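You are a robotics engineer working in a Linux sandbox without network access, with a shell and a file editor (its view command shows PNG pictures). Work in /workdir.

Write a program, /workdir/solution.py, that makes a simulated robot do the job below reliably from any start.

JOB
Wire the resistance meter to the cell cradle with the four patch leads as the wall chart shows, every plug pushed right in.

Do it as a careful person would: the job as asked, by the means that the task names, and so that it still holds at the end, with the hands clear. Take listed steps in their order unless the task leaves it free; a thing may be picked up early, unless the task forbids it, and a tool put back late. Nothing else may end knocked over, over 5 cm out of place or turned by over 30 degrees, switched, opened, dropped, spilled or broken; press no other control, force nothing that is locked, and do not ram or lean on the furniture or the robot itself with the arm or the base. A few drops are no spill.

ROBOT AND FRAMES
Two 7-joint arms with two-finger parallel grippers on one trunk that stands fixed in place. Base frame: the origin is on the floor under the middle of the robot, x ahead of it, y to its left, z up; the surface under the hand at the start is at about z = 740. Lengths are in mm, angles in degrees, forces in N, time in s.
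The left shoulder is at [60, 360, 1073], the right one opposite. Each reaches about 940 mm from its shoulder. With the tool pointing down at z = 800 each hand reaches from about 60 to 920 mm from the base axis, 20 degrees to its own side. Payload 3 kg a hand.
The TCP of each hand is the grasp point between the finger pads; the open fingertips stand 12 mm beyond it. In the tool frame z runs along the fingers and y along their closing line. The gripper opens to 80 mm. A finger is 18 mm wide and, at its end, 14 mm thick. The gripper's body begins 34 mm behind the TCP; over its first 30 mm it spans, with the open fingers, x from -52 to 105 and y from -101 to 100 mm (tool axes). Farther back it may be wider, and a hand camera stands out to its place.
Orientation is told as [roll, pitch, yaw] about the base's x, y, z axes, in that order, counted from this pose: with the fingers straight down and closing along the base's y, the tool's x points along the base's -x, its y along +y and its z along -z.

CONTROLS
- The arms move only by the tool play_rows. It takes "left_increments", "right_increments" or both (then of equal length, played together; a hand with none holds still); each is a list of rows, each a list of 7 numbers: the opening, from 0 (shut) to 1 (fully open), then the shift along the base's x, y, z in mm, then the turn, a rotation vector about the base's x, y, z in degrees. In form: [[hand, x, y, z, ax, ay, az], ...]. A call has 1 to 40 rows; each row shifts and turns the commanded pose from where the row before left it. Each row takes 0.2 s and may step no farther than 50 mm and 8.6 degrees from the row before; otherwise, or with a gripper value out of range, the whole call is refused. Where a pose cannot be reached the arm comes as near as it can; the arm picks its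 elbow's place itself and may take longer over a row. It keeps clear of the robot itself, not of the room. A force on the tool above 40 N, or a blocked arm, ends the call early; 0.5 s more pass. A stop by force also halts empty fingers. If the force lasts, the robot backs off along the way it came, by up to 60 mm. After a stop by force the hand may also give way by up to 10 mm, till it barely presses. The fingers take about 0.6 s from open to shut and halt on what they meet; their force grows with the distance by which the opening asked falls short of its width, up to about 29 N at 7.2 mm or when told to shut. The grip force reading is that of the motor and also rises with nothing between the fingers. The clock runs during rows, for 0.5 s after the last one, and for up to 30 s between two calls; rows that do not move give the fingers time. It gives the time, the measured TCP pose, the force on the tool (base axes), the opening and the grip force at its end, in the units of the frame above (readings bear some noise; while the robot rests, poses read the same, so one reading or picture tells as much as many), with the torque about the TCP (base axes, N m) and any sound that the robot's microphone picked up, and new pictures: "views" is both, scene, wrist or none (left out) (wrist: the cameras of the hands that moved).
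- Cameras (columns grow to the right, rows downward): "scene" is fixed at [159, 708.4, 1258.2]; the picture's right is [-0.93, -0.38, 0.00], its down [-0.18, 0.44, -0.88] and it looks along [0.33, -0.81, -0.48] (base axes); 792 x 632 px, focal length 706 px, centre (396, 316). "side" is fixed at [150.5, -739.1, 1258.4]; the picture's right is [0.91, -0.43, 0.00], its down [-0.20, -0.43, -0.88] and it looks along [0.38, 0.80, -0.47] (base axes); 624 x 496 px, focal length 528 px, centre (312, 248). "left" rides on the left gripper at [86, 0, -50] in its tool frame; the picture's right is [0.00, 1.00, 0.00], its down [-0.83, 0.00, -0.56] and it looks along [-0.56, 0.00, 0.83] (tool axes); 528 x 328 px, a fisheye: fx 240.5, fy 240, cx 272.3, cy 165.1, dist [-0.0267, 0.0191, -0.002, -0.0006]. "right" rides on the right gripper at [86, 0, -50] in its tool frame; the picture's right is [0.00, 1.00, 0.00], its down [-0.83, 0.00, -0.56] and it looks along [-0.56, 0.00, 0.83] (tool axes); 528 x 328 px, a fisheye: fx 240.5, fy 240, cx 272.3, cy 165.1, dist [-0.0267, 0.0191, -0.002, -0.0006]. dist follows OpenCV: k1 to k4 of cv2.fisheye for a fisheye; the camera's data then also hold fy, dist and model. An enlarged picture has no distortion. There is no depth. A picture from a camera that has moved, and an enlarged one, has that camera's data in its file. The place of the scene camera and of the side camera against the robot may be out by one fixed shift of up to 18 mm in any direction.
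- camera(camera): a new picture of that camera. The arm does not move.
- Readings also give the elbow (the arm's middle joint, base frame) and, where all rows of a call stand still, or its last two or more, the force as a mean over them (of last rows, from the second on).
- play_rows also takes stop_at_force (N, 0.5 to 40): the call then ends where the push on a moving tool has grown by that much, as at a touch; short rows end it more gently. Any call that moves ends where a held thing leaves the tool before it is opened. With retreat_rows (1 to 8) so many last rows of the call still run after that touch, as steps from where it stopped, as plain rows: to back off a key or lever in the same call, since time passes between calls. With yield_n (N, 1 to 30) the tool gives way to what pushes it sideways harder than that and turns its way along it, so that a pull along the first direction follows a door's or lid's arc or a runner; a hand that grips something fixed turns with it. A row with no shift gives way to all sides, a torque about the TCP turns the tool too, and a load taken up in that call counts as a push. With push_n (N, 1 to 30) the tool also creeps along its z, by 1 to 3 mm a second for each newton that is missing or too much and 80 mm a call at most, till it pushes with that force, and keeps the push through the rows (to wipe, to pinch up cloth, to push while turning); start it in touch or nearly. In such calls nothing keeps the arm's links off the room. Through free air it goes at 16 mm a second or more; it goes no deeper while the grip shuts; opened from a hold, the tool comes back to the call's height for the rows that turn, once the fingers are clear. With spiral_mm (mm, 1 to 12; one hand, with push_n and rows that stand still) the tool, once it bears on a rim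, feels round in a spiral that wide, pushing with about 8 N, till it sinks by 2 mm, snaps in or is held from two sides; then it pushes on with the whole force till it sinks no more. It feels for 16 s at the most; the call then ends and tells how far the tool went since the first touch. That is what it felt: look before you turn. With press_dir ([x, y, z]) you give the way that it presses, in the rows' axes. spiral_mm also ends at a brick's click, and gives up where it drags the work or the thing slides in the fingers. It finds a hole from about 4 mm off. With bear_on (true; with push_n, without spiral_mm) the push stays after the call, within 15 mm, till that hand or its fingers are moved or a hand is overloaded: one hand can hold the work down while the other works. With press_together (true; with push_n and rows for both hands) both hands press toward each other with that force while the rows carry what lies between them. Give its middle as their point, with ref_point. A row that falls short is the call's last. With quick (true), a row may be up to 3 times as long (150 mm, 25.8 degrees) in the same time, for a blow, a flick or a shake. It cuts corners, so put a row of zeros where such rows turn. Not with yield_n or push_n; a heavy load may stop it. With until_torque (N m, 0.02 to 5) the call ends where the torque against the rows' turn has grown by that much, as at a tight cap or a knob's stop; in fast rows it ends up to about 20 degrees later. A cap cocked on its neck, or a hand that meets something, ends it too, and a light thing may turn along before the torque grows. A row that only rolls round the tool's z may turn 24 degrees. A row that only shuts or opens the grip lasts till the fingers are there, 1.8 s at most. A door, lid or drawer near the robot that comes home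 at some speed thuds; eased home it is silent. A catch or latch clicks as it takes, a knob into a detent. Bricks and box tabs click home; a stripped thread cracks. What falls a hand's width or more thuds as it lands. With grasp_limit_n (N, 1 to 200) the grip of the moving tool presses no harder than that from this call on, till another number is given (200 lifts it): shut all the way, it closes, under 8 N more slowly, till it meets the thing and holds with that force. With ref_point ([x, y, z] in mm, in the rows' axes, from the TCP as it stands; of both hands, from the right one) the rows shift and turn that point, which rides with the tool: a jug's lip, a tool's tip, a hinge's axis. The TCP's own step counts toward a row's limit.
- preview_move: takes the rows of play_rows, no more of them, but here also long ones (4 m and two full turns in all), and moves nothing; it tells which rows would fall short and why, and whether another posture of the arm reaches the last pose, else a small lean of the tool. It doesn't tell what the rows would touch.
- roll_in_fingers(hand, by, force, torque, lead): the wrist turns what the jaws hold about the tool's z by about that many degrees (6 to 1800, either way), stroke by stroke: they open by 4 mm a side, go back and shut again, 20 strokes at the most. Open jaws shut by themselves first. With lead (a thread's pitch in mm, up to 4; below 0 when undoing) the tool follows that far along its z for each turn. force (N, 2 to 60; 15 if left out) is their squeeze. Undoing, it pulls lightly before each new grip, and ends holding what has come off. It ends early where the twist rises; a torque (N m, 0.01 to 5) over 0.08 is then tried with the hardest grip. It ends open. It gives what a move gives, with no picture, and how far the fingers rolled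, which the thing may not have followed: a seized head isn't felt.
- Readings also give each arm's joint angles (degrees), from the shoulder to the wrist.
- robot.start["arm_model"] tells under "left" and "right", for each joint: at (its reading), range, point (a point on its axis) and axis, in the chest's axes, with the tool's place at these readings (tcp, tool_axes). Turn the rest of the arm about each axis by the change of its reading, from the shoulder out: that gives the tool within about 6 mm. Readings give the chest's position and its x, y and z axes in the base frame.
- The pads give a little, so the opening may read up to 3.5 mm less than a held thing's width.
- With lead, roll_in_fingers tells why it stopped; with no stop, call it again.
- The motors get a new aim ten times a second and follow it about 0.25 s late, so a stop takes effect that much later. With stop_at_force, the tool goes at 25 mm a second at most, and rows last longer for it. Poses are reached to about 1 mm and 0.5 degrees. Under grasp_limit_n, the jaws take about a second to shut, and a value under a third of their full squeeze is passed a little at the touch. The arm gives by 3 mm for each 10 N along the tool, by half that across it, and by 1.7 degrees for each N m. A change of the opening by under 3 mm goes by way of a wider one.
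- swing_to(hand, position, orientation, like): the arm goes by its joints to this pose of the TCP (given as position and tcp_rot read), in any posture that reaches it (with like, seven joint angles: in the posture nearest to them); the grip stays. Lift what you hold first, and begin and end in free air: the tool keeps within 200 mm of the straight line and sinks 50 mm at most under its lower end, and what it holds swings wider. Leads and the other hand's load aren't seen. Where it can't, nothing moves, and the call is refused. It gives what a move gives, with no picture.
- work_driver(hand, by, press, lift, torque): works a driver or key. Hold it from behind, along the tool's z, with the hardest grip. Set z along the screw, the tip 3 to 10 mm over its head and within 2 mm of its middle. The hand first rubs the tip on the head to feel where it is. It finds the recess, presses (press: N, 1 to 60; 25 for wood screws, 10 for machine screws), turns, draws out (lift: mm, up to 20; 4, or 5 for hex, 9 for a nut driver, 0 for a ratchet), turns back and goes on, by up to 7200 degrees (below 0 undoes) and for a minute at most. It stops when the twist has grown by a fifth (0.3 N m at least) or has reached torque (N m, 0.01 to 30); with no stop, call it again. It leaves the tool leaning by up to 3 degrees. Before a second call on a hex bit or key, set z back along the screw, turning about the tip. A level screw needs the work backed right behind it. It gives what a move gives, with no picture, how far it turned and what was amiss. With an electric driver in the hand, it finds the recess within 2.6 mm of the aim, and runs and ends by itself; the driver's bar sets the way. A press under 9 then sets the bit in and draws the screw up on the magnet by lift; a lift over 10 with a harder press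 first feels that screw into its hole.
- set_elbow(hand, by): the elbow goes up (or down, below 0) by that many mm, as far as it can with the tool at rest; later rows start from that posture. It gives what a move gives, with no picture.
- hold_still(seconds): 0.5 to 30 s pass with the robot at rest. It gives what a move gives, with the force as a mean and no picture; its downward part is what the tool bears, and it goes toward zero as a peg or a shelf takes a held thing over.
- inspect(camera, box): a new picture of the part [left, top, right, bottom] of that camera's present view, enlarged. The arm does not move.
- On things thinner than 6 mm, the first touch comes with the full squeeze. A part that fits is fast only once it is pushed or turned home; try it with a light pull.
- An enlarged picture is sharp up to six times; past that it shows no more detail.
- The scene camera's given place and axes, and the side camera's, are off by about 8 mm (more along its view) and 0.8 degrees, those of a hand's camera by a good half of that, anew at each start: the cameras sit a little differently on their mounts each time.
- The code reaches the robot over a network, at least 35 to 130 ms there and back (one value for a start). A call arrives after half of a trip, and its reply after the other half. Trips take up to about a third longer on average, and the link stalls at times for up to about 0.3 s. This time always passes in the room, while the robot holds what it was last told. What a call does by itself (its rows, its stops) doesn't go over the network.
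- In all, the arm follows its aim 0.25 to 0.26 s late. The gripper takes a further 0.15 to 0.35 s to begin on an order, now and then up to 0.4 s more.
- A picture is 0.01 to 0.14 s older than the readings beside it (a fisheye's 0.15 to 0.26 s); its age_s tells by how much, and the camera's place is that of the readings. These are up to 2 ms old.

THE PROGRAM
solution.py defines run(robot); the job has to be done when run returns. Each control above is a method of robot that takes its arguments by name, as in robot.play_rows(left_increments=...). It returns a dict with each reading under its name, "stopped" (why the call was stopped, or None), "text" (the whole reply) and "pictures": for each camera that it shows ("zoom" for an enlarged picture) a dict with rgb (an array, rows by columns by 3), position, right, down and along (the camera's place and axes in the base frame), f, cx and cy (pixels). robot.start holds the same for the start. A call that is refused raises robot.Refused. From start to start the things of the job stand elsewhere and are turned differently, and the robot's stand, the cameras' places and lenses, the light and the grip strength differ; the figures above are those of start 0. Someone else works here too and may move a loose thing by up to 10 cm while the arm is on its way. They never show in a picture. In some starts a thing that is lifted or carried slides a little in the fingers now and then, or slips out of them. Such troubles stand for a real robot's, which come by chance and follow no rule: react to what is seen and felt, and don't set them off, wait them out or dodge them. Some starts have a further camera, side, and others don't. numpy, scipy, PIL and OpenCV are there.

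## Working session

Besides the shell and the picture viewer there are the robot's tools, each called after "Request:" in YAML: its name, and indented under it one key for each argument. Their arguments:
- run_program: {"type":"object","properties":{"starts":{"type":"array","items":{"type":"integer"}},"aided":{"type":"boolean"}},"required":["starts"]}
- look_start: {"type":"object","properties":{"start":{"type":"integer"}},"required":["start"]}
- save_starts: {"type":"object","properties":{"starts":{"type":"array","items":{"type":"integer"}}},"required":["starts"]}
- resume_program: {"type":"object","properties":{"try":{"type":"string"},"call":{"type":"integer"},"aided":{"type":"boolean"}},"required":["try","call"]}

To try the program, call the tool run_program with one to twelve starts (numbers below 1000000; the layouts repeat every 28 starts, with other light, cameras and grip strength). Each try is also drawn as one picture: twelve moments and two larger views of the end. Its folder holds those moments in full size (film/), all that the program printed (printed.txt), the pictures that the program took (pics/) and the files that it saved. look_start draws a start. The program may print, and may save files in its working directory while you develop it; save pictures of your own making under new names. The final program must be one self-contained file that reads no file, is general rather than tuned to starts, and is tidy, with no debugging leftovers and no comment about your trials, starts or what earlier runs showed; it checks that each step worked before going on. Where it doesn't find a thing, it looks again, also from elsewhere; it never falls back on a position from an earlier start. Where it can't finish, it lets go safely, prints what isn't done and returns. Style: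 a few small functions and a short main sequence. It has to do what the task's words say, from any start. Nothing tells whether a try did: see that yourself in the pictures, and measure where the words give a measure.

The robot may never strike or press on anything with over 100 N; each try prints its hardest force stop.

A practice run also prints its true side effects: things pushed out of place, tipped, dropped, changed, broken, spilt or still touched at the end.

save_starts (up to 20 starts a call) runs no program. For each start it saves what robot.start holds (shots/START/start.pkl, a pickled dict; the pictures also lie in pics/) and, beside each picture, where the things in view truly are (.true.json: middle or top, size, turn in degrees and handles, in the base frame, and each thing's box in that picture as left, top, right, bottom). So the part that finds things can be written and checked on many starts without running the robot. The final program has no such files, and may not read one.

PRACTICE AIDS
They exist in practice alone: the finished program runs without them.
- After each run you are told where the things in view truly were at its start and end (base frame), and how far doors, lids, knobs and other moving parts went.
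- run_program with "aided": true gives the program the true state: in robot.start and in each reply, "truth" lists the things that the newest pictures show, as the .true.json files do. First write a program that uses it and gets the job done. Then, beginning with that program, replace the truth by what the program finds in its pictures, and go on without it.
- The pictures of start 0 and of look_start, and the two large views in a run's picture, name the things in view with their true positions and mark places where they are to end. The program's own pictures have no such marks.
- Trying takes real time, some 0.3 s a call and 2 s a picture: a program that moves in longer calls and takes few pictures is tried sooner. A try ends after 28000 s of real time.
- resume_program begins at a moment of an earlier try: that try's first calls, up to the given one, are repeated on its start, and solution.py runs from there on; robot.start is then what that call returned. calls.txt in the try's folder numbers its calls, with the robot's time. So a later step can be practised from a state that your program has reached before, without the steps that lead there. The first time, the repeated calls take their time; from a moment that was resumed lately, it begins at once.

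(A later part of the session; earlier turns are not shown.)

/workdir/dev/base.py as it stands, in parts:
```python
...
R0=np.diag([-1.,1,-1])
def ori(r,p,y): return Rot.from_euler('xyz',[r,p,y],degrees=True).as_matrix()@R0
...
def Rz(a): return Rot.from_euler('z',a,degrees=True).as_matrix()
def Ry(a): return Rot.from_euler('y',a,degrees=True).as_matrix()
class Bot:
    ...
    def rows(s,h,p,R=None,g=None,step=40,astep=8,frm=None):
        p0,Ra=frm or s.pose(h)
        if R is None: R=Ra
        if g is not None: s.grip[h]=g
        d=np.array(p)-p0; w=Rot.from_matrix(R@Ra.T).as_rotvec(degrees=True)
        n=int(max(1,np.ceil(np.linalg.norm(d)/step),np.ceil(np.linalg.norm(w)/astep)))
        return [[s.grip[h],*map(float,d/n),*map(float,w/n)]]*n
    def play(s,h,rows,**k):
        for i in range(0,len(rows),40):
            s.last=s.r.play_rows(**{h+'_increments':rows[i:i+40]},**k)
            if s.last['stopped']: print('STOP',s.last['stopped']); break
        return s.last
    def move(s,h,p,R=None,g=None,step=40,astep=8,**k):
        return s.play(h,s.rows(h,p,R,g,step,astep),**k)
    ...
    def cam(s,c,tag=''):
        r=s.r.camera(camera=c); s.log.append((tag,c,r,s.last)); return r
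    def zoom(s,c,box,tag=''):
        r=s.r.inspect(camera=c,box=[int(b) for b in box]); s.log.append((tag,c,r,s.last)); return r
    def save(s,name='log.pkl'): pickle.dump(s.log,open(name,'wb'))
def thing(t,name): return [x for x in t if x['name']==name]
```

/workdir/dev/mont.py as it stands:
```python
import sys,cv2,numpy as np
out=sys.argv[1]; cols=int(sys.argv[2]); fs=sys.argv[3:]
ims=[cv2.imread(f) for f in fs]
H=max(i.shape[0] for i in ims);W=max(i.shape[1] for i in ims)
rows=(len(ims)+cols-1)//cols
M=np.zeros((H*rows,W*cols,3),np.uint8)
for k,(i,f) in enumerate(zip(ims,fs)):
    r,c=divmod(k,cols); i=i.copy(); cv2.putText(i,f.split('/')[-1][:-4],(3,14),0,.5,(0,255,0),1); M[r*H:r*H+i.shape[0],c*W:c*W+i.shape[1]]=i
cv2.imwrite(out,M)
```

```bash
cd /workdir; python3 -c "
import json,glob
for i in range(20):
    T={}
    for f in glob.glob(f'shots/{i}/pics/*.true.json'):
        for x in json.load(open(f))['things']:
            if x['name'] in('cell cradle','resistance meter'): T[x['name']]=(x['centre'],x['yaw'],x['tilt'],x['foot_top_z'])
            if x['name']=='blue patch lead': T['b']=x['centre'],x['top_z']
    print(i,T.get('cell cradle'),T.get('resistance meter'),T['b'])
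"
cd dev; cat > e5.py <<'E'
def run(robot):
    b=Bot(robot)
    Z=[[0,0,0,0,0,0,0]]
    def rep(tag,h='right'):
        l=b.last
        print(tag,l[h+'_position'],l[h+'_tcp_rot'],l.get(h+'_mean force'),l[h+'_wrist_force'],l[h+'_torque'],l['stopped'],[x for x in l['text'].split('\n') if 'heard' in x])
    T=robot.start['truth']
    cr=thing(T,'cell cradle')[0]; c=np.array(cr['centre']); print(cr)
    b.move('left',[450,350,1100])
    b.move('right',[420,c[1],1000]); 
    b.cam('right')
    R=ori(0,-45,0)
    b.move('right',[c[0]-90,c[1],860],R,g=0)
    b.move('right',[c[0]-90,c[1],825],R); b.play('right',Z*3); rep('view')
    b.cam('right'); b.zoom('right',[122,60,422,260]);b.zoom('right',[122,100,242,220]);b.zoom('right',[302,100,422,220])
    b.move('right',[c[0]-110,c[1],900],ori(0,-10,0))
    b.move('right',[c[0]-110,c[1],900],ori(0,-0,90))
    R=Rz(180)@Ry(34)@R0
    b.move('right',[c[0]-110,c[1],860],R); rep('')
    b.move('right',[c[0]-75,c[1],795],R); b.play('right',Z*3); rep('')
    for i in range(14):
        b.play('right',[[0,1,0,0,0,0,0]]*2+Z*3); rep('push')
        if b.last['right_mean force'][0]<-20: break
    b.move('right',[c[0]-110,c[1],860],R); rep('')
    b.cam('scene')
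    b.save()
E
cat base.py e5.py > ../solution.py
```

```text
0 ([585.0, -180.0, 795.0], -90.0, 0, [740.0, 850.0]) ([585.0, 70.0, 797.0], -90.0, 0, [740.0, 855.0]) ([477.0, 42.0, 744.0], 746.0)
1 ([535.0, -180.0, 795.0], -90.0, 0, [740.0, 850.0]) ([535.0, 70.0, 797.0], -90.0, 0, [740.0, 855.0]) ([455.0, -98.0, 742.0], 746.0)
2 ([516.0, -117.0, 795.0], -90.0, 0, [740.0, 850.0]) ([535.0, 120.0, 797.0], -90.0, 0, [740.0, 855.0]) ([431.0, -47.0, 742.0], 746.0)
3 ([535.0, -180.0, 795.0], -90.0, 0, [740.0, 850.0]) ([535.0, 70.0, 797.0], -90.0, 0, [740.0, 855.0]) ([428.0, -51.0, 744.0], 748.0)
4 ([535.0, -180.0, 795.0], -90.0, 0, [740.0, 850.0]) ([535.0, 70.0, 797.0], -90.0, 0, [740.0, 855.0]) ([420.0, -16.0, 742.0], 746.0)
5 ([535.0, -180.0, 795.0], -90.0, 0, [740.0, 850.0]) ([535.0, 70.0, 797.0], -90.0, 0, [740.0, 855.0]) ([357.0, -19.0, 742.0], 746.0)
6 ([535.0, -180.0, 795.0], -90.0, 0, [740.0, 850.0]) ([535.0, 70.0, 798.0], -90.0, 0, [740.0, 856.0]) ([496.0, 49.0, 742.0], 746.0)
7 ([535.0, -180.0, 795.0], -90.0, 0, [740.0, 850.0]) ([535.0, 70.0, 797.0], -90.0, 0, [740.0, 855.0]) ([454.0, 62.0, 744.0], 746.0)
8 ([502.0, -118.0, 795.0], -81.0, 0, [740.0, 851.0]) ([535.0, 120.0, 797.0], -90.0, 0, [740.0, 855.0]) ([467.0, -24.0, 742.0], 746.0)
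9 ([635.0, -80.0, 795.0], -90.0, 0, [740.0, 850.0]) ([635.0, 170.0, 797.0], -90.0, 0, [740.0, 855.0]) ([558.0, 112.0, 742.0], 746.0)
10 ([534.0, -186.0, 795.0], -90.0, 0, [740.0, 850.0]) ([535.0, 70.0, 797.0], -90.0, 0, [740.0, 855.0]) ([444.0, -30.0, 742.0], 746.0)
11 ([514.0, -152.0, 795.0], -90.0, 0, [740.0, 850.0]) None ([452.0, 37.0, 742.0], 746.0)
12 ([499.0, -58.0, 795.0], -95.0, 0, [740.0, 851.0]) ([535.0, 170.0, 797.0], -90.0, 0, [740.0, 855.0]) ([463.0, 24.0, 742.0], 746.0)
13 ([500.0, -129.0, 795.0], -91.0, 0, [740.0, 850.0]) ([535.0, 120.0, 797.0], -90.0, 0, [740.0, 855.0]) ([429.0, -60.0, 742.0], 746.0)
14 ([508.0, -175.0, 795.0], -89.0, 0, [740.0, 850.0]) ([535.0, 70.0, 797.0], -90.0, 0, [740.0, 855.0]) ([416.0, -63.0, 742.0], 746.0)
15 ([535.0, -180.0, 795.0], -90.0, 0, [740.0, 850.0]) None ([408.0, 78.0, 743.0], 746.0)
16 ([509.0, -147.0, 795.0], -92.0, 0, [740.0, 850.0]) ([535.0, 70.0, 797.0], -90.0, 0, [740.0, 855.0]) ([460.0, -94.0, 742.0], 746.0)
17 ([493.0, -127.0, 795.0], -90.0, 0, [740.0, 851.0]) ([535.0, 120.0, 797.0], -90.0, 0, [740.0, 855.0]) ([468.0, -62.0, 743.0], 746.0)
18 None ([535.0, 70.0, 797.0], -90.0, 0, [740.0, 855.0]) ([486.0, -90.0, 742.0], 746.0)
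19 ([535.0, -180.0, 795.0], -90.0, 0, [740.0, 850.0]) ([535.0, 70.0, 797.0], -90.0, 0, [740.0, 855.0]) ([442.0, -82.0, 742.0], 746.0)
```

Request:
run_program:
  starts: [17,14]
  aided: true

```text
start 17: the program ran to its end; ended at 40 s after 31 calls; force stops 0; side effects: none; picture: runs/007_start17/film.png
truly, at the start (base frame, mm): red patch lead middle [421.0, 86.0, 742.0]; red banana plug middle [442.0, 344.0, 746.0], turned -5.0 degrees; red banana plug middle [396.0, -172.0, 746.0], turned -5.0 degrees; yellow patch lead middle [355.0, 120.0, 742.0]; yellow banana plug middle [397.0, 373.0, 746.0], turned -9.0 degrees; yellow banana plug middle [320.0, -133.0, 746.0], turned -1.0 degrees; blue patch lead middle [468.0, -62.0, 743.0]; blue banana plug middle [400.0, 183.0, 746.0], turned 27.0 degrees; blue banana plug middle [499.0, -318.0, 746.0], turned 6.0 degrees; black patch lead middle [309.0, -1.0, 744.0]; black banana plug middle [338.0, 249.0, 746.0], turned -1.0 degrees; black banana plug middle [306.0, -248.0, 746.0], turned 17.0 degrees; cell cradle middle [493.0, -127.0, 795.0], turned -90.0 degrees; resistance meter middle [535.0, 120.0, 797.0], turned -90.0 degrees; blue relay middle [513.0, -393.0, 773.0], turned -90.0 degrees; blue relay middle [463.0, -393.0, 773.0], turned -90.0 degrees
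truly, at the end (base frame, mm): red patch lead middle [421.0, 86.0, 742.0]; red banana plug middle [442.0, 344.0, 746.0], turned -5.0 degrees; red banana plug middle [396.0, -172.0, 746.0], turned -5.0 degrees; yellow patch lead middle [355.0, 120.0, 742.0]; yellow banana plug middle [397.0, 373.0, 746.0], turned -9.0 degrees; yellow banana plug middle [320.0, -133.0, 746.0], turned -1.0 degrees; blue patch lead middle [470.0, -62.0, 743.0]; blue banana plug middle [400.0, 183.0, 746.0], turned 28.0 degrees; blue banana plug middle [500.0, -318.0, 746.0], turned 6.0 degrees; black patch lead middle [309.0, -1.0, 744.0]; black banana plug middle [338.0, 249.0, 746.0], turned -1.0 degrees; black banana plug middle [306.0, -248.0, 746.0], turned 17.0 degrees; cell cradle middle [505.0, -127.0, 795.0], turned -90.0 degrees; orange blade fuse middle [383.0, -393.0, 765.0], turned -90.0 degrees; red blade fuse middle [420.0, -393.0, 765.0], turned -90.0 degrees; blue relay middle [463.0, -393.0, 773.0], turned -90.0 degrees
{'name': 'cell cradle', 'centre': [493.0, -127.0, 795.0], 'size': [184.0, 100.0, 110.0], 'yaw': -90.0, 'tilt': 0, 'foot_top_z': [740.0, 851.0]}
view [403.6, -127.5, 825.0] [0.1, -45.2, 0.0] [0.07, -0.1, -0.08] [0.3, -0.6, -0.4] [-0.03, -0.01, 0.02] None []
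 [382.3, -127.3, 860.4] [0.0, 34.2, -180.0] None [0.1, -0.1, -0.1] [-0.01, 0.02, -0.01] None []
 [418.6, -126.9, 794.5] [0.1, 34.0, 179.8] [0.16, 0.22, 0.06] [0.7, 0.4, 0.3] [0.03, 0.0, -0.01] None []
push [420.8, -127.2, 794.5] [0.1, 34.0, 179.8] [0.36, -0.01, -0.07] [0.2, 0.4, 0.5] [-0.02, 0.0, 0.0] None []
push [422.1, -127.3, 794.3] [0.1, 34.0, 179.8] [-0.37, 0.06, 0.34] [-0.8, -0.2, -0.1] [0.02, 0.0, 0.03] None []
push [423.9, -127.6, 795.0] [0.1, 34.0, 179.8] [0.13, 0.24, 0.25] [-0.4, -0.5, 0.2] [-0.01, 0.02, 0.01] None []
push [425.7, -127.6, 795.3] [0.1, 34.0, 179.8] [-0.08, 0.06, 0.04] [-0.3, 0.0, -0.7] [-0.02, 0.03, 0.01] None []
push [428.4, -127.6, 795.1] [0.1, 34.0, 179.8] [-0.11, 0.33, -0.04] [-0.7, -0.5, -1.1] [0.04, -0.01, -0.02] None []
push [428.7, -127.5, 795.2] [0.1, 33.8, 179.9] [-4.9, -1.22, 0.83] [-5.0, -0.6, 0.6] [-0.01, 0.04, 0.02] None []
push [428.9, -127.4, 795.2] [0.0, 33.7, 179.9] [-7.57, -0.51, 0.44] [-6.9, 0.0, 0.9] [-0.01, 0.01, 0.02] None []
push [430.1, -127.0, 795.0] [0.0, 33.6, 179.9] [-9.18, -0.22, 0.68] [-10.1, -0.8, 0.2] [0.0, 0.06, 0.04] None []
push [430.2, -126.9, 795.0] [0.0, 33.5, 179.9] [-12.27, -1.35, 1.59] [-13.1, -1.5, 1.3] [0.0, 0.08, 0.03] None []
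push [433.8, -126.1, 795.0] [0.0, 33.6, 180.0] [-9.45, 0.35, 0.2] [-9.4, 0.5, 0.4] [-0.03, 0.03, 0.01] None []
push [433.9, -126.2, 794.7] [0.0, 33.5, -180.0] [-12.82, 0.27, 0.23] [-14.0, 0.5, 0.0] [0.02, 0.07, 0.05] None []
push [437.2, -126.0, 795.4] [0.0, 33.5, 180.0] [-17.08, -0.08, -0.39] [-11.7, -1.9, 3.2] [-0.09, 0.29, -0.15] None []
push [437.7, -126.0, 794.7] [0.0, 33.4, 180.0] [-14.9, -0.67, 0.71] [-15.1, -0.4, 0.4] [0.0, 0.06, -0.05] None []
push [441.0, -126.0, 794.7] [0.0, 33.5, -180.0] [-10.94, 0.12, 1.24] [-11.4, -0.2, 1.7] [0.05, 0.06, 0.03] None []
 [388.1, -127.9, 860.3] [-0.1, 34.1, 179.8] None [-0.4, 0.7, -0.2] [0.03, 0.02, 0.01] None []

start 14: the program ran to its end; ended at 43 s after 31 calls; force stops 0; side effects: none; picture: runs/007_start14/film.png
truly, at the start (base frame, mm): red patch lead middle [402.0, 22.0, 742.0]; red banana plug middle [416.0, 281.0, 746.0], turned -4.0 degrees; red banana plug middle [384.0, -236.0, 746.0], turned -4.0 degrees; yellow patch lead middle [313.0, 49.0, 742.0]; yellow banana plug middle [333.0, 307.0, 746.0], turned -5.0 degrees; yellow banana plug middle [288.0, -209.0, 746.0], turned -5.0 degrees; blue patch lead middle [416.0, -63.0, 742.0]; blue banana plug middle [431.0, 196.0, 746.0], turned -4.0 degrees; blue banana plug middle [397.0, -321.0, 746.0], turned -4.0 degrees; black patch lead middle [329.0, -45.0, 742.0]; black banana plug middle [364.0, 211.0, 746.0], turned -8.0 degrees; black banana plug middle [291.0, -302.0, 746.0], turned -8.0 degrees; cell cradle middle [508.0, -175.0, 795.0], turned -89.0 degrees; resistance meter middle [535.0, 70.0, 797.0], turned -90.0 degrees; blue relay middle [513.0, -443.0, 773.0], turned -90.0 degrees; blue relay middle [463.0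, -443.0, 773.0], turned -90.0 degrees
truly, at the end (base frame, mm): red patch lead middle [402.0, 22.0, 742.0]; red banana plug middle [416.0, 281.0, 746.0], turned -4.0 degrees; red banana plug middle [384.0, -236.0, 746.0], turned -4.0 degrees; yellow patch lead middle [313.0, 49.0, 742.0]; yellow banana plug middle [333.0, 307.0, 746.0], turned -5.0 degrees; yellow banana plug middle [288.0, -209.0, 746.0], turned -5.0 degrees; blue patch lead middle [416.0, -63.0, 742.0]; blue banana plug middle [431.0, 196.0, 746.0], turned -4.0 degrees; blue banana plug middle [397.0, -321.0, 746.0], turned -4.0 degrees; black patch lead middle [329.0, -45.0, 742.0]; black banana plug middle [364.0, 211.0, 746.0], turned -8.0 degrees; black banana plug middle [291.0, -302.0, 746.0], turned -8.0 degrees; cell cradle middle [520.0, -174.0, 795.0], turned -90.0 degrees; red blade fuse middle [420.0, -443.0, 765.0], turned -90.0 degrees; resistance meter middle [535.0, 70.0, 797.0], turned -90.0 degrees; orange blade fuse middle [383.0, -443.0, 765.0], turned -90.0 degrees
{'name': 'cell cradle', 'centre': [508.0, -175.0, 795.0], 'size': [184.0, 100.0, 110.0], 'yaw': -89.0, 'tilt': 0, 'foot_top_z': [740.0, 850.0]}
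view [418.5, -173.7, 824.9] [0.1, -44.7, 0.1] [0.07, 0.03, 0.38] [0.4, -0.2, -0.3] [0.03, 0.01, 0.0] None []
 [396.6, -175.2, 859.4] [0.1, 33.9, -179.9] None [-0.2, -0.3, 0.4] [0.0, -0.01, -0.01] None []
 [434.0, -171.6, 797.8] [-0.1, 34.0, 179.8] [0.1, -0.02, 0.03] [-0.2, 0.1, 0.8] [0.02, 0.03, 0.03] None []
push [434.9, -172.3, 797.7] [-0.1, 34.0, 179.8] [0.17, 0.14, -0.16] [0.0, 0.4, 0.6] [-0.02, -0.01, 0.03] None []
push [436.5, -173.5, 797.8] [-0.1, 34.0, 179.9] [0.17, 0.0, -0.01] [-0.7, -0.1, 0.2] [-0.01, -0.02, 0.0] None []
push [438.6, -173.0, 796.8] [-0.1, 34.0, 179.8] [0.18, 0.19, 0.35] [-0.1, 0.6, -0.5] [0.01, 0.06, 0.01] None []
push [440.9, -173.4, 796.8] [-0.1, 34.0, 179.8] [-0.06, -0.06, 0.25] [0.1, 0.1, 0.0] [-0.02, 0.02, 0.02] None []
push [442.3, -173.1, 796.8] [-0.1, 34.0, 179.8] [0.26, 0.23, -0.23] [0.1, -0.2, 0.9] [0.01, 0.0, 0.0] None []
push [443.8, -173.2, 796.9] [-0.1, 33.9, -180.0] [-2.26, 1.34, -0.14] [-2.1, 0.9, -0.2] [0.02, 0.02, 0.04] None []
push [443.9, -173.3, 797.0] [-0.1, 33.8, -179.7] [-8.39, 1.99, 0.14] [-8.3, 1.7, -0.2] [0.03, 0.05, 0.14] None []
push [445.2, -173.0, 797.3] [0.0, 33.6, -179.7] [-10.38, 1.4, -0.96] [-10.2, 1.1, -1.5] [0.01, 0.08, 0.11] None []
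push [446.6, -173.0, 797.8] [0.0, 33.7, -179.7] [-12.38, 1.4, 0.7] [-11.7, 1.4, -0.6] [0.04, 0.07, 0.11] None []
push [449.0, -173.5, 797.0] [0.0, 33.7, -179.8] [-12.29, 0.25, 0.95] [-12.5, -1.0, -0.6] [0.03, 0.08, 0.09] None []
push [450.4, -173.5, 796.6] [0.1, 33.6, -179.9] [-12.54, -0.26, 0.18] [-12.7, 0.3, -0.9] [-0.02, 0.05, 0.01] None []
push [452.0, -173.7, 796.9] [0.1, 33.6, -179.9] [-11.77, -0.12, -0.15] [-11.0, -0.1, -0.8] [-0.01, 0.05, -0.02] None []
push [453.8, -173.9, 796.8] [0.1, 33.6, -179.9] [-11.54, -0.38, -0.16] [-11.8, -0.1, 0.2] [-0.03, 0.07, 0.0] None []
push [456.2, -173.7, 797.5] [0.1, 33.6, -179.9] [-11.23, 0.24, 0.07] [-10.8, 0.5, 0.1] [-0.01, 0.06, 0.01] None []
 [402.1, -173.0, 861.3] [-0.1, 34.2, 179.6] None [1.4, 0.8, 0.5] [0.02, 0.04, -0.04] None []
```

```bash
cd /workdir/runs/007_start17/pics; python3 /workdir/dev/mont.py /tmp/a.png 3 $(ls 00[1-9]*.png 01*.png 2>/dev/null| head -5)
```

```text
(no output)
```

View /tmp/a.png

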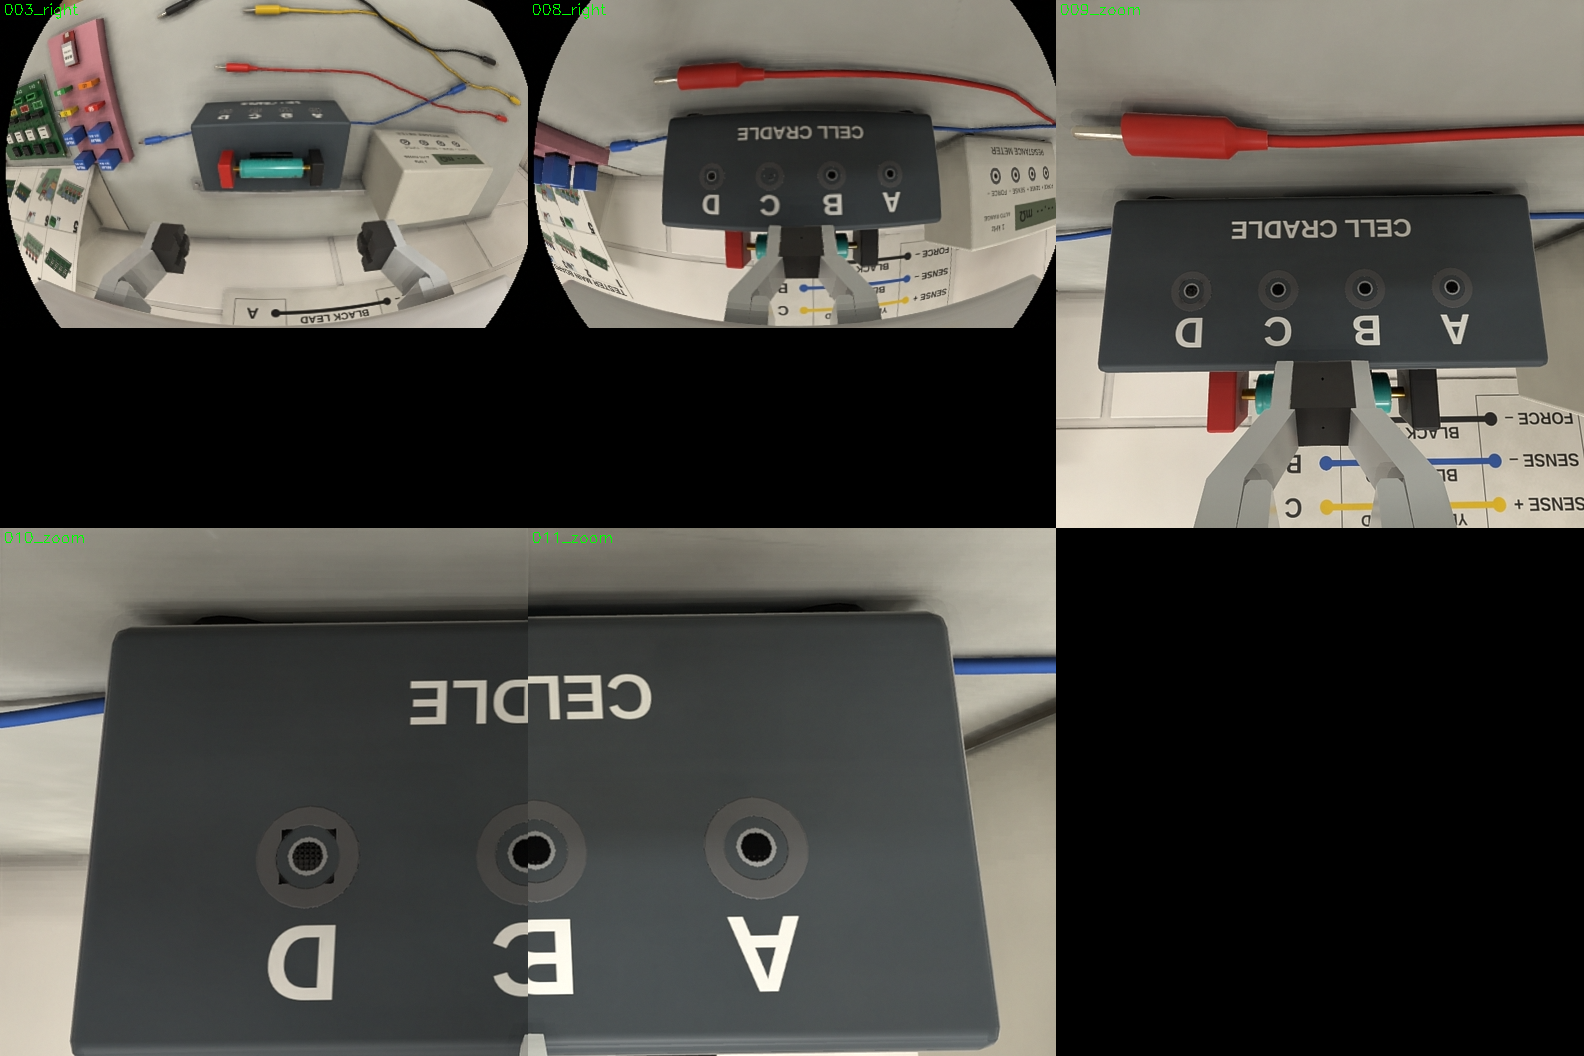

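```bash
cd /workdir/dev; cat > e6.py <<'E'
def run(robot):
    b=Bot(robot); h='right'
    def Z(n): return [[b.grip[h],0,0,0,0,0,0]]*n
    def rep(tag):
        l=b.last
        print(tag,l[h+'_position'],l.get(h+'_mean force'),l[h+'_finger_gap'],(l['stopped'] or '')[:30],[x for x in l['text'].split('\n') if 'heard' in x])
    T=robot.start['truth']
    pl=min(thing(T,'blue banana plug'),key=lambda p:p['centre'][1]); c=np.array(pl['centre']); a=pl['yaw']-90
    u=np.array([np.cos(np.radians(a)),np.sin(np.radians(a)),0])
    R=Rz(a+180)@Ry(34)@R0
    g=c-u*8; g[2]=756.2
    b.move('left',[450,350,1100])
    b.move(h,[c[0],c[1],950],Rz(a+180)@R0,g=.3)
    b.move(h,g+[0,0,40],R); b.play(h,b.rows(h,g+[0,0,4],R,step=10)+Z(2),stop_at_force=8); rep('')
    b.play(h,b.rows(h,g-[0,0,4],R,step=1),stop_at_force=3); rep('touch')
    b.play(h,[[.3,0,0,1,0,0,0]]); b.grip[h]=0; b.play(h,Z(2)); rep('grip')
    b.play(h,[[0,0,0,6,0,0,0]]+Z(2)); 
    for i in range(24):
        b.play(h,[[0,-5,0,0,0,0,0]]*2+Z(3),stop_at_force=10); rep('pull')
        if i%6==5 or b.last['stopped']: b.cam('scene'); b.cam(h)
        if b.last['stopped']: break
    b.save()
E
cat base.py e6.py > ../solution.py
```

```text
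(no output)
```

Request:
run_program:
  starts: [17,8]
  aided: true

```text
start 17: the program ran to its end; ended at 52 s after 40 calls; force stops 0; side effects: kw blue lead b is still touched; kw cradle is still touched; picture: runs/008_start17/film.png
truly, at the start (base frame, mm): red patch lead middle [421.0, 86.0, 742.0]; red banana plug middle [442.0, 344.0, 746.0], turned -5.0 degrees; red banana plug middle [396.0, -172.0, 746.0], turned -5.0 degrees; yellow patch lead middle [355.0, 120.0, 742.0]; yellow banana plug middle [397.0, 373.0, 746.0], turned -9.0 degrees; yellow banana plug middle [320.0, -133.0, 746.0], turned -1.0 degrees; blue patch lead middle [468.0, -62.0, 743.0]; blue banana plug middle [400.0, 183.0, 746.0], turned 27.0 degrees; blue banana plug middle [499.0, -318.0, 746.0], turned 6.0 degrees; black patch lead middle [309.0, -1.0, 744.0]; black banana plug middle [338.0, 249.0, 746.0], turned -1.0 degrees; black banana plug middle [306.0, -248.0, 746.0], turned 17.0 degrees; cell cradle middle [493.0, -127.0, 795.0], turned -90.0 degrees; resistance meter middle [535.0, 120.0, 797.0], turned -90.0 degrees; blue relay middle [513.0, -393.0, 773.0], turned -90.0 degrees; blue relay middle [463.0, -393.0, 773.0], turned -90.0 degrees
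truly, at the end (base frame, mm): red patch lead middle [418.0, 86.0, 742.0]; red banana plug middle [442.0, 344.0, 746.0], turned -5.0 degrees; red banana plug middle [351.0, -163.0, 746.0], turned -30.0 degrees; yellow patch lead middle [355.0, 120.0, 742.0]; yellow banana plug middle [397.0, 373.0, 746.0], turned -9.0 degrees; yellow banana plug middle [320.0, -133.0, 746.0], turned 0.0 degrees; blue patch lead middle [398.0, -112.0, 743.0]; blue banana plug middle [421.0, 128.0, 746.0], turned 9.0 degrees; blue banana plug middle [261.0, -316.0, 753.0], turned 5.0 degrees; black patch lead middle [303.0, -4.0, 744.0]; black banana plug middle [335.0, 249.0, 746.0], turned -1.0 degrees; black banana plug middle [280.0, -255.0, 746.0], turned -163.0 degrees; controller module middle [323.0, -425.0, 762.0], turned -90.0 degrees; orange blade fuse middle [383.0, -393.0, 765.0], turned -90.0 degrees; red blade fuse middle [420.0, -393.0, 765.0], turned -90.0 degrees; long parts holder middle [412.0, -425.0, 750.0], turned -90.0 degrees
 [498.6, -310.2, 759.4] [0.04, 0.47, -0.3] 24.0  []
STOP stopped in row 7 (right hand): the force on the tool changed by as much as was asked; the commanded pose now lies on the row's line, as far along as the tool got
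touch [498.2, -310.3, 755.2] None 24.0 stopped in row 7 (right hand): []
grip [498.3, -310.0, 756.3] [-0.2, -0.12, 0.0] 10.7  []
pull [488.3, -310.1, 761.8] [-0.28, 0.71, -0.35] 10.7  []
pull [478.0, -310.2, 762.7] [0.46, 1.14, -0.4] 10.7  []
pull [467.8, -309.5, 762.8] [0.68, 2.32, -0.53] 10.7  []
pull [458.4, -309.9, 762.9] [1.21, 2.94, -0.64] 10.7  []
pull [448.4, -308.7, 762.7] [1.12, 4.15, -0.68] 10.7  []
pull [438.3, -308.5, 762.2] [1.79, 4.7, -0.97] 10.7  []
pull [429.4, -307.8, 763.1] [2.85, 7.58, -1.51] 10.7  []
pull [420.2, -307.2, 763.2] [4.61, 8.48, -1.62] 10.7  []
pull [410.3, -307.6, 762.8] [5.0, 8.26, -1.57] 10.7  []
pull [400.4, -307.0, 762.6] [5.83, 8.33, -1.86] 10.7  []
pull [390.3, -307.3, 762.5] [6.12, 8.36, -1.76] 10.7  []
pull [380.8, -307.3, 763.0] [6.27, 7.71, -1.69] 10.7  []
pull [370.7, -307.4, 762.8] [6.67, 8.14, -1.54] 10.7  []
pull [360.9, -307.0, 763.2] [6.99, 7.87, -1.53] 10.7  []
pull [350.6, -307.3, 763.2] [7.13, 6.65, -0.32] 10.7  []
pull [340.5, -307.3, 763.0] [6.01, 5.66, -0.32] 10.7  []
pull [330.0, -307.3, 763.0] [5.61, 5.62, 0.19] 10.6  []
pull [320.4, -307.9, 763.1] [6.84, 5.6, -0.55] 10.6  []
pull [311.0, -308.1, 762.7] [6.26, 5.6, -0.42] 10.6  []
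pull [300.4, -308.4, 763.2] [6.46, 5.75, -0.48] 10.6  []
pull [291.1, -308.4, 763.3] [7.37, 6.01, -0.53] 10.6  []
pull [281.0, -308.4, 762.5] [7.08, 5.2, -0.39] 10.6  []
pull [269.9, -308.7, 762.9] [6.72, 5.38, -0.25] 10.6  []
pull [260.5, -308.6, 763.0] [7.34, 5.6, -0.88] 10.6  []

start 8: the program ran to its end; ended at 49 s after 40 calls; force stops 1, the hardest at 56 N; side effects: none; picture: runs/008_start8/film.png
truly, at the start (base frame, mm): red patch lead middle [400.0, 70.0, 742.0]; red banana plug middle [416.0, 328.0, 746.0], turned -4.0 degrees; red banana plug middle [380.0, -189.0, 746.0], turned -4.0 degrees; yellow patch lead middle [281.0, 56.0, 742.0]; yellow banana plug middle [283.0, 314.0, 746.0], turned -1.0 degrees; yellow banana plug middle [275.0, -204.0, 746.0], turned -1.0 degrees; blue patch lead middle [467.0, -24.0, 742.0]; blue banana plug middle [433.0, 232.0, 746.0], turned 7.0 degrees; blue banana plug middle [496.0, -281.0, 746.0], turned 14.0 degrees; black patch lead middle [349.0, -38.0, 742.0]; black banana plug middle [342.0, 220.0, 746.0], turned 1.0 degrees; black banana plug middle [352.0, -297.0, 746.0], turned 1.0 degrees; cell cradle middle [502.0, -118.0, 795.0], turned -81.0 degrees; resistance meter middle [535.0, 120.0, 797.0], turned -90.0 degrees; blue relay middle [513.0, -393.0, 773.0], turned -90.0 degrees; blue relay middle [463.0, -393.0, 773.0], turned -90.0 degrees
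truly, at the end (base frame, mm): red patch lead middle [400.0, 70.0, 742.0]; red banana plug middle [416.0, 328.0, 746.0], turned -4.0 degrees; red banana plug middle [380.0, -189.0, 746.0], turned -4.0 degrees; yellow patch lead middle [281.0, 56.0, 742.0]; yellow banana plug middle [283.0, 314.0, 746.0], turned -1.0 degrees; yellow banana plug middle [275.0, -204.0, 746.0], turned -1.0 degrees; blue patch lead middle [467.0, -24.0, 742.0]; blue banana plug middle [433.0, 232.0, 746.0], turned 7.0 degrees; blue banana plug middle [495.0, -281.0, 747.0], turned 15.0 degrees; black patch lead middle [349.0, -38.0, 742.0]; black banana plug middle [342.0, 220.0, 746.0], turned 1.0 degrees; black banana plug middle [352.0, -297.0, 746.0], turned 1.0 degrees; controller module middle [323.0, -425.0, 762.0], turned -90.0 degrees; orange blade fuse middle [383.0, -393.0, 765.0], turned -90.0 degrees; red blade fuse middle [420.0, -393.0, 765.0], turned -90.0 degrees; long parts holder middle [412.0, -425.0, 750.0], turned -90.0 degrees
STOP stopped in row 5 (right hand): the force on the tool passed its limit at 56 N (the readings are from after the stop); the commanded pose is now the measured one
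STOP stopped in row 1 (right hand): the force on the tool changed by as much as was asked; the commanded pose now lies on the row's line, as far along as the tool got
 [494.8, -273.5, 807.4] None 23.6 stopped in row 1 (right hand): []
STOP stopped in row 3 (right hand): the force on the tool changed by as much as was asked; the commanded pose now lies on the row's line, as far along as the tool got
touch [494.7, -273.6, 807.8] None 23.6 stopped in row 3 (right hand): []
grip [494.8, -273.9, 808.6] [0.17, -0.05, 0.1] 0.1  []
pull [485.1, -274.0, 814.5] [-0.3, -0.01, -0.22] 0.1  []
pull [474.6, -274.0, 814.5] [-0.13, 0.11, 0.01] 0.1  []
pull [465.0, -273.8, 815.3] [-0.11, 0.12, -0.12] 0.1  []
pull [453.7, -273.9, 815.9] [-0.4, 0.05, 0.35] 0.1  []
pull [444.3, -274.0, 816.0] [0.0, 0.02, -0.02] 0.1  []
pull [434.6, -273.8, 815.1] [-0.35, 0.19, 0.31] 0.1  []
pull [424.4, -274.7, 814.2] [-0.12, -0.12, -0.06] 0.1  []
pull [414.6, -273.7, 815.1] [-0.05, 0.16, -0.07] 0.1  []
pull [404.8, -273.1, 815.4] [0.25, 0.12, 0.02] 0.1  []
pull [395.4, -273.1, 814.0] [0.17, -0.19, -0.17] 0.1  []
pull [384.2, -272.7, 815.6] [-0.38, 0.0, 0.04] 0.1  []
pull [374.6, -273.5, 815.5] [-0.11, -0.17, 0.15] 0.1  []
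pull [364.7, -273.8, 814.6] [-0.06, 0.03, -0.12] 0.1  []
pull [354.4, -273.9, 815.3] [-0.04, 0.27, -0.3] 0.1  []
pull [344.1, -273.9, 815.2] [0.14, 0.22, -0.17] 0.1  []
pull [333.7, -273.2, 815.1] [-0.58, -0.38, 0.3] 0.1  []
pull [324.8, -274.1, 815.5] [0.04, -0.08, 0.17] 0.1  []
pull [314.7, -274.6, 814.5] [-0.2, 0.11, -0.05] 0.1  []
pull [304.3, -274.1, 814.5] [0.1, -0.27, 0.28] 0.1  []
pull [294.2, -273.3, 815.4] [-0.1, -0.2, -0.02] 0.1  []
pull [283.8, -273.4, 815.1] [-0.17, 0.28, 0.2] 0.1  []
pull [274.8, -274.3, 814.8] [0.22, -0.08, 0.22] 0.1  []
pull [264.6, -274.0, 814.2] [-0.23, -0.03, 0.01] 0.1  []
pull [264.4, -274.1, 814.3] None 0.1  []
```

```bash
cd /workdir/runs/008_start17/pics; ls *.png | tr '\n' ' '; python3 - <<'E'
import cv2,glob,numpy as np
fs=sorted(glob.glob('*_right.png'))[1:]
a=[cv2.imread(f) for f in fs]
s=[cv2.resize(cv2.imread(f),(528,421)) for f in (sorted(glob.glob('*_scene.png'))[-1],sorted(glob.glob('../../008_start8/pics/*_scene.png'))[1])]
cv2.imwrite('/tmp/a.png',np.vstack([np.hstack(a[:2]),np.hstack(a[2:4]),np.hstack(s)]))
E
```

```text
000_left.png 000_right.png 000_scene.png 000_side.png 019_scene.png 020_right.png 028_scene.png 029_right.png 037_scene.png 038_right.png 046_scene.png 047_right.png 
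```

View /tmp/a.png

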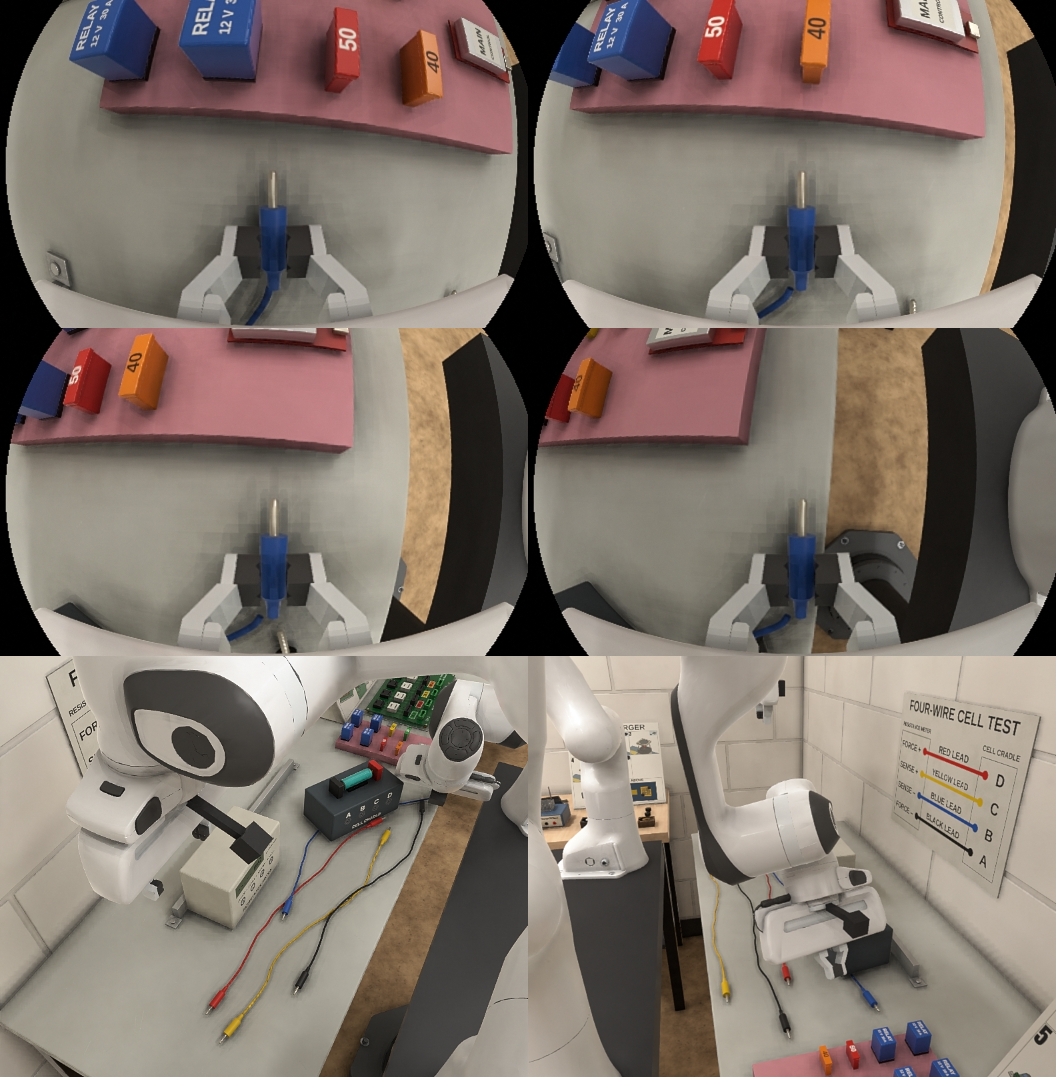

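```bash
cd /workdir/dev; cat > base2.py <<'E'
import numpy as np, cv2, pickle, time
from scipy.spatial.transform import Rotation as Rot
R0=np.diag([-1.,1,-1])
def ori(r,p,y): return Rot.from_euler('xyz',[r,p,y],degrees=True).as_matrix()@R0
def axes(psi,th): return ori(0,th,psi-180)
def dirn(a): return np.array([np.cos(np.radians(a)),np.sin(np.radians(a)),0])
LOG=open('log.txt','w')
def say(*a): print(*a,file=LOG,flush=True)
class Bot:
    def __init__(s,robot):
        s.r=robot; s.last=robot.start; s.log=[]
        s.grip={h:(1 if s.last[h+'_finger_gap']>20 else 0) for h in('left','right')}
        s.cmd={}
        for h,c in(('left',70),('right',-70)):
            r=s.last[h+'_tcp_rot']; s.cmd[h]=np.array([*s.last[h+'_position'],(r[2]+180-c+180)%360-180+c,r[1]])
    def rows(s,h,q,step=40,astep=8,frm=None,n=None):
        a=s.cmd[h] if frm is None else frm; q=np.array(q,float)
        n=n or int(max(1,np.ceil(np.linalg.norm(q[:3]-a[:3])/step),np.ceil(np.hypot(*(q[3:]-a[3:]))/astep)))
        P=np.linspace(a,q,n+1)
        return [[s.grip[h],*map(float,v[:3]-u[:3]),*map(float,Rot.from_matrix(axes(*v[3:])@axes(*u[3:]).T).as_rotvec(degrees=True))] for u,v in zip(P,P[1:])]
    def move(s,h,*qs,g=None,step=40,astep=8,settle=2,**k):
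        if g is not None: s.grip[h]=g
        rows=[]; a=s.cmd[h]
        for q in qs:
            q=np.array(list(q)+list(a[len(q):]),float); rows+=s.rows(h,q,step,astep,a); a=q
        rows+=[[s.grip[h],0,0,0,0,0,0]]*settle
        for i in range(0,len(rows),40):
            s.last=s.r.play_rows(**{h+'_increments':rows[i:i+40]},**k)
            if s.last['stopped']:
                say('STOP',s.last['stopped'][:110]); r=s.last[h+'_tcp_rot']
                a=np.array([*s.last[h+'_position'],a[3]+(r[2]+180-a[3]+180)%360-180,r[1]]); break
        s.cmd[h]=a
        l=s.last
        say(h,np.round(a,1),'err',np.round(np.array(l[h+'_position'])-a[:3],1),'F',l.get(h+'_mean force',l[h+'_wrist_force']),'gap',l[h+'_finger_gap'],'q',np.round(l[h+'_joint angles']).astype(int),[x for x in l['text'].split('\n') if 'heard' in x] or '')
        return s.last
    def by(s,h,d,**k): 
        q=s.cmd[h].copy(); q[:len(d)]+=d; return s.move(h,q,**k)
    def cam(s,c,tag=''):
        r=s.r.camera(camera=c); s.log.append((tag,c,r,s.last)); return r
    def zoom(s,c,box,tag=''):
        r=s.r.inspect(camera=c,box=[int(b) for b in box]); s.log.append((tag,c,r,s.last)); return r
    def save(s,name='log.pkl'): pickle.dump(s.log,open(name,'wb'))
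    def pick(s,h,c,a,th=34):
        g=np.array(c,float)-dirn(a)*8; g[2]=740+12*np.cos(np.radians(th))+9*np.sin(np.radians(th))+1
        s.move(h,[g[0],g[1],890,a,th],g=.3); s.move(h,g+[0,0,50],step=15); s.cam(h,'hover'); s.zoom(h,[192,110,352,270],'hover')
        s.move(h,g,step=10,stop_at_force=6); s.by(h,[0,0,0],g=0,settle=0); s.zoom(h,[207,165,337,295],'closed')
def thing(t,name): return [x for x in t if x['name']==name]
E
cat > e7.py <<'E'
def run(robot):
    b=Bot(robot); T=robot.start['truth']
    m=np.array(thing(T,'resistance meter')[0]['centre'])
    b.move('left',[420,170,1000,0,34]); b.move('right',[420,-170,1000,0,34])
    for h in('left','right'):
        b.cam(h,'over'); b.zoom(h,[112,10,432,230],'over')
    b.zoom('scene',[0,0,400,320]); b.zoom('side',[300,0,624,250])
    for q in([280,312,756,90,34],[280,312,810,90,34],[280,380,756,90,34],[200,380,900,90,0],[430,200,756,-90,34],[430,200,756,270,34],[450,-350,756,-90,34],[465,-234,795,0,34],[350,-100,1300,90,34]):
        a=b.cmd['left']; rows=b.rows('left',q,step=200,astep=30)
        r=robot.preview_move(left_increments=rows); say(q,{k:v for k,v in r.items() if k!='truth'})
    for h,y in(('left',m[1]),('right',m[1]-250)):
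        b.move('right' if h=='left' else 'left',[420,-330 if h=='left' else 330,1000,-40 if h=='left' else 40,34])
        s=1 if h=='left' else -1
        for q in([m[0]-190,y,850,0,34],[m[0]-170,y-s*90,830,s*35,45],[m[0]-200,y+s*80,860,-s*30,25],[m[0]-160,y,800,0,34],[m[0]-130,y,880,0,55]):
            b.move(h,q,settle=3); b.cam(h,'cal'); b.zoom(h,[132,0,412,170],'cal')
        b.move(h,[420,y,1000,0,34])
    b.move('right',[420,-330,1000,-40,34])
    pl=max(thing(T,'blue banana plug'),key=lambda p:p['centre'][1])
    b.pick('left',pl['centre'],pl['yaw']+90)
    b.by('left',[0,0,60],step=20); b.zoom('left',[207,165,337,295],'held')
    b.move('left',[450,330,1000]); b.cam('scene'); b.move('left',[450,300,1300],step=25); b.cam('scene'); b.zoom('left',[207,165,337,295],'held')
    b.move('left',[400,-200,1300],step=25); 
    for i in range(3): b.cam('right','hang'); b.cam('side'); robot.hold_still(seconds=.6)
    b.move('left',[400,-190,1230],step=15); b.cam('right','lay'); b.cam('side')
    b.move('left',[400,-100,1150],step=15); b.cam('right','lay'); b.cam('side')
    b.move('left',[400,60,1030],step=15); b.cam('right','lay'); b.cam('side')
    b.move('left',[400,200,850],step=15); b.cam('right','lay'); b.cam('side'); b.zoom('left',[207,165,337,295],'held')
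    b.save()
E
cat base2.py e7.py > ../solution.py
```

```text
(no output)
```

Request:
run_program:
  starts: [0]
  aided: true

```text
start 0: the program ran to its end; ended at 85 s after 89 calls; force stops 0; side effects: kw blue lead a is still touched; picture: runs/009_start0/film.png
truly, at the start (base frame, mm): red patch lead middle [390.0, 22.0, 742.0]; red banana plug middle [343.0, 276.0, 746.0], turned 10.0 degrees; red banana plug middle [433.0, -234.0, 746.0], turned 10.0 degrees; yellow patch lead middle [340.0, -73.0, 742.0]; yellow banana plug middle [325.0, 185.0, 746.0], turned 3.0 degrees; yellow banana plug middle [351.0, -332.0, 746.0], turned 3.0 degrees; blue patch lead middle [477.0, 42.0, 744.0]; blue banana plug middle [466.0, 298.0, 746.0], turned 2.0 degrees; blue banana plug middle [470.0, -216.0, 746.0], turned -1.0 degrees; black patch lead middle [456.0, -55.0, 742.0]; black banana plug middle [458.0, 199.0, 746.0], turned -3.0 degrees; black banana plug middle [440.0, -311.0, 746.0], turned -8.0 degrees; resistance meter middle [585.0, 70.0, 797.0], turned -90.0 degrees; cell cradle middle [585.0, -180.0, 795.0], turned -90.0 degrees; blue relay middle [563.0, -443.0, 773.0], turned -90.0 degrees; blue relay middle [513.0, -443.0, 773.0], turned -90.0 degrees
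truly, at the end (base frame, mm): red patch lead middle [390.0, 22.0, 742.0]; red banana plug middle [343.0, 276.0, 746.0], turned 10.0 degrees; red banana plug middle [433.0, -234.0, 746.0], turned 10.0 degrees; yellow patch lead middle [340.0, -73.0, 742.0]; yellow banana plug middle [325.0, 185.0, 746.0], turned 3.0 degrees; yellow banana plug middle [351.0, -332.0, 746.0], turned 3.0 degrees; blue patch lead middle [421.0, 103.0, 763.0]; blue banana plug middle [411.0, 343.0, 842.0], turned 31.0 degrees; blue banana plug middle [431.0, -153.0, 746.0], turned 1.0 degrees; black patch lead middle [457.0, -53.0, 743.0]; black banana plug middle [457.0, 203.0, 746.0], turned 1.0 degrees; black banana plug middle [440.0, -311.0, 746.0], turned -7.0 degrees; orange blade fuse middle [433.0, -443.0, 765.0], turned -90.0 degrees; red blade fuse middle [470.0, -443.0, 765.0], turned -90.0 degrees; blue relay middle [513.0, -443.0, 773.0], turned -90.0 degrees; controller module middle [373.0, -475.0, 762.0], turned -90.0 degrees
```

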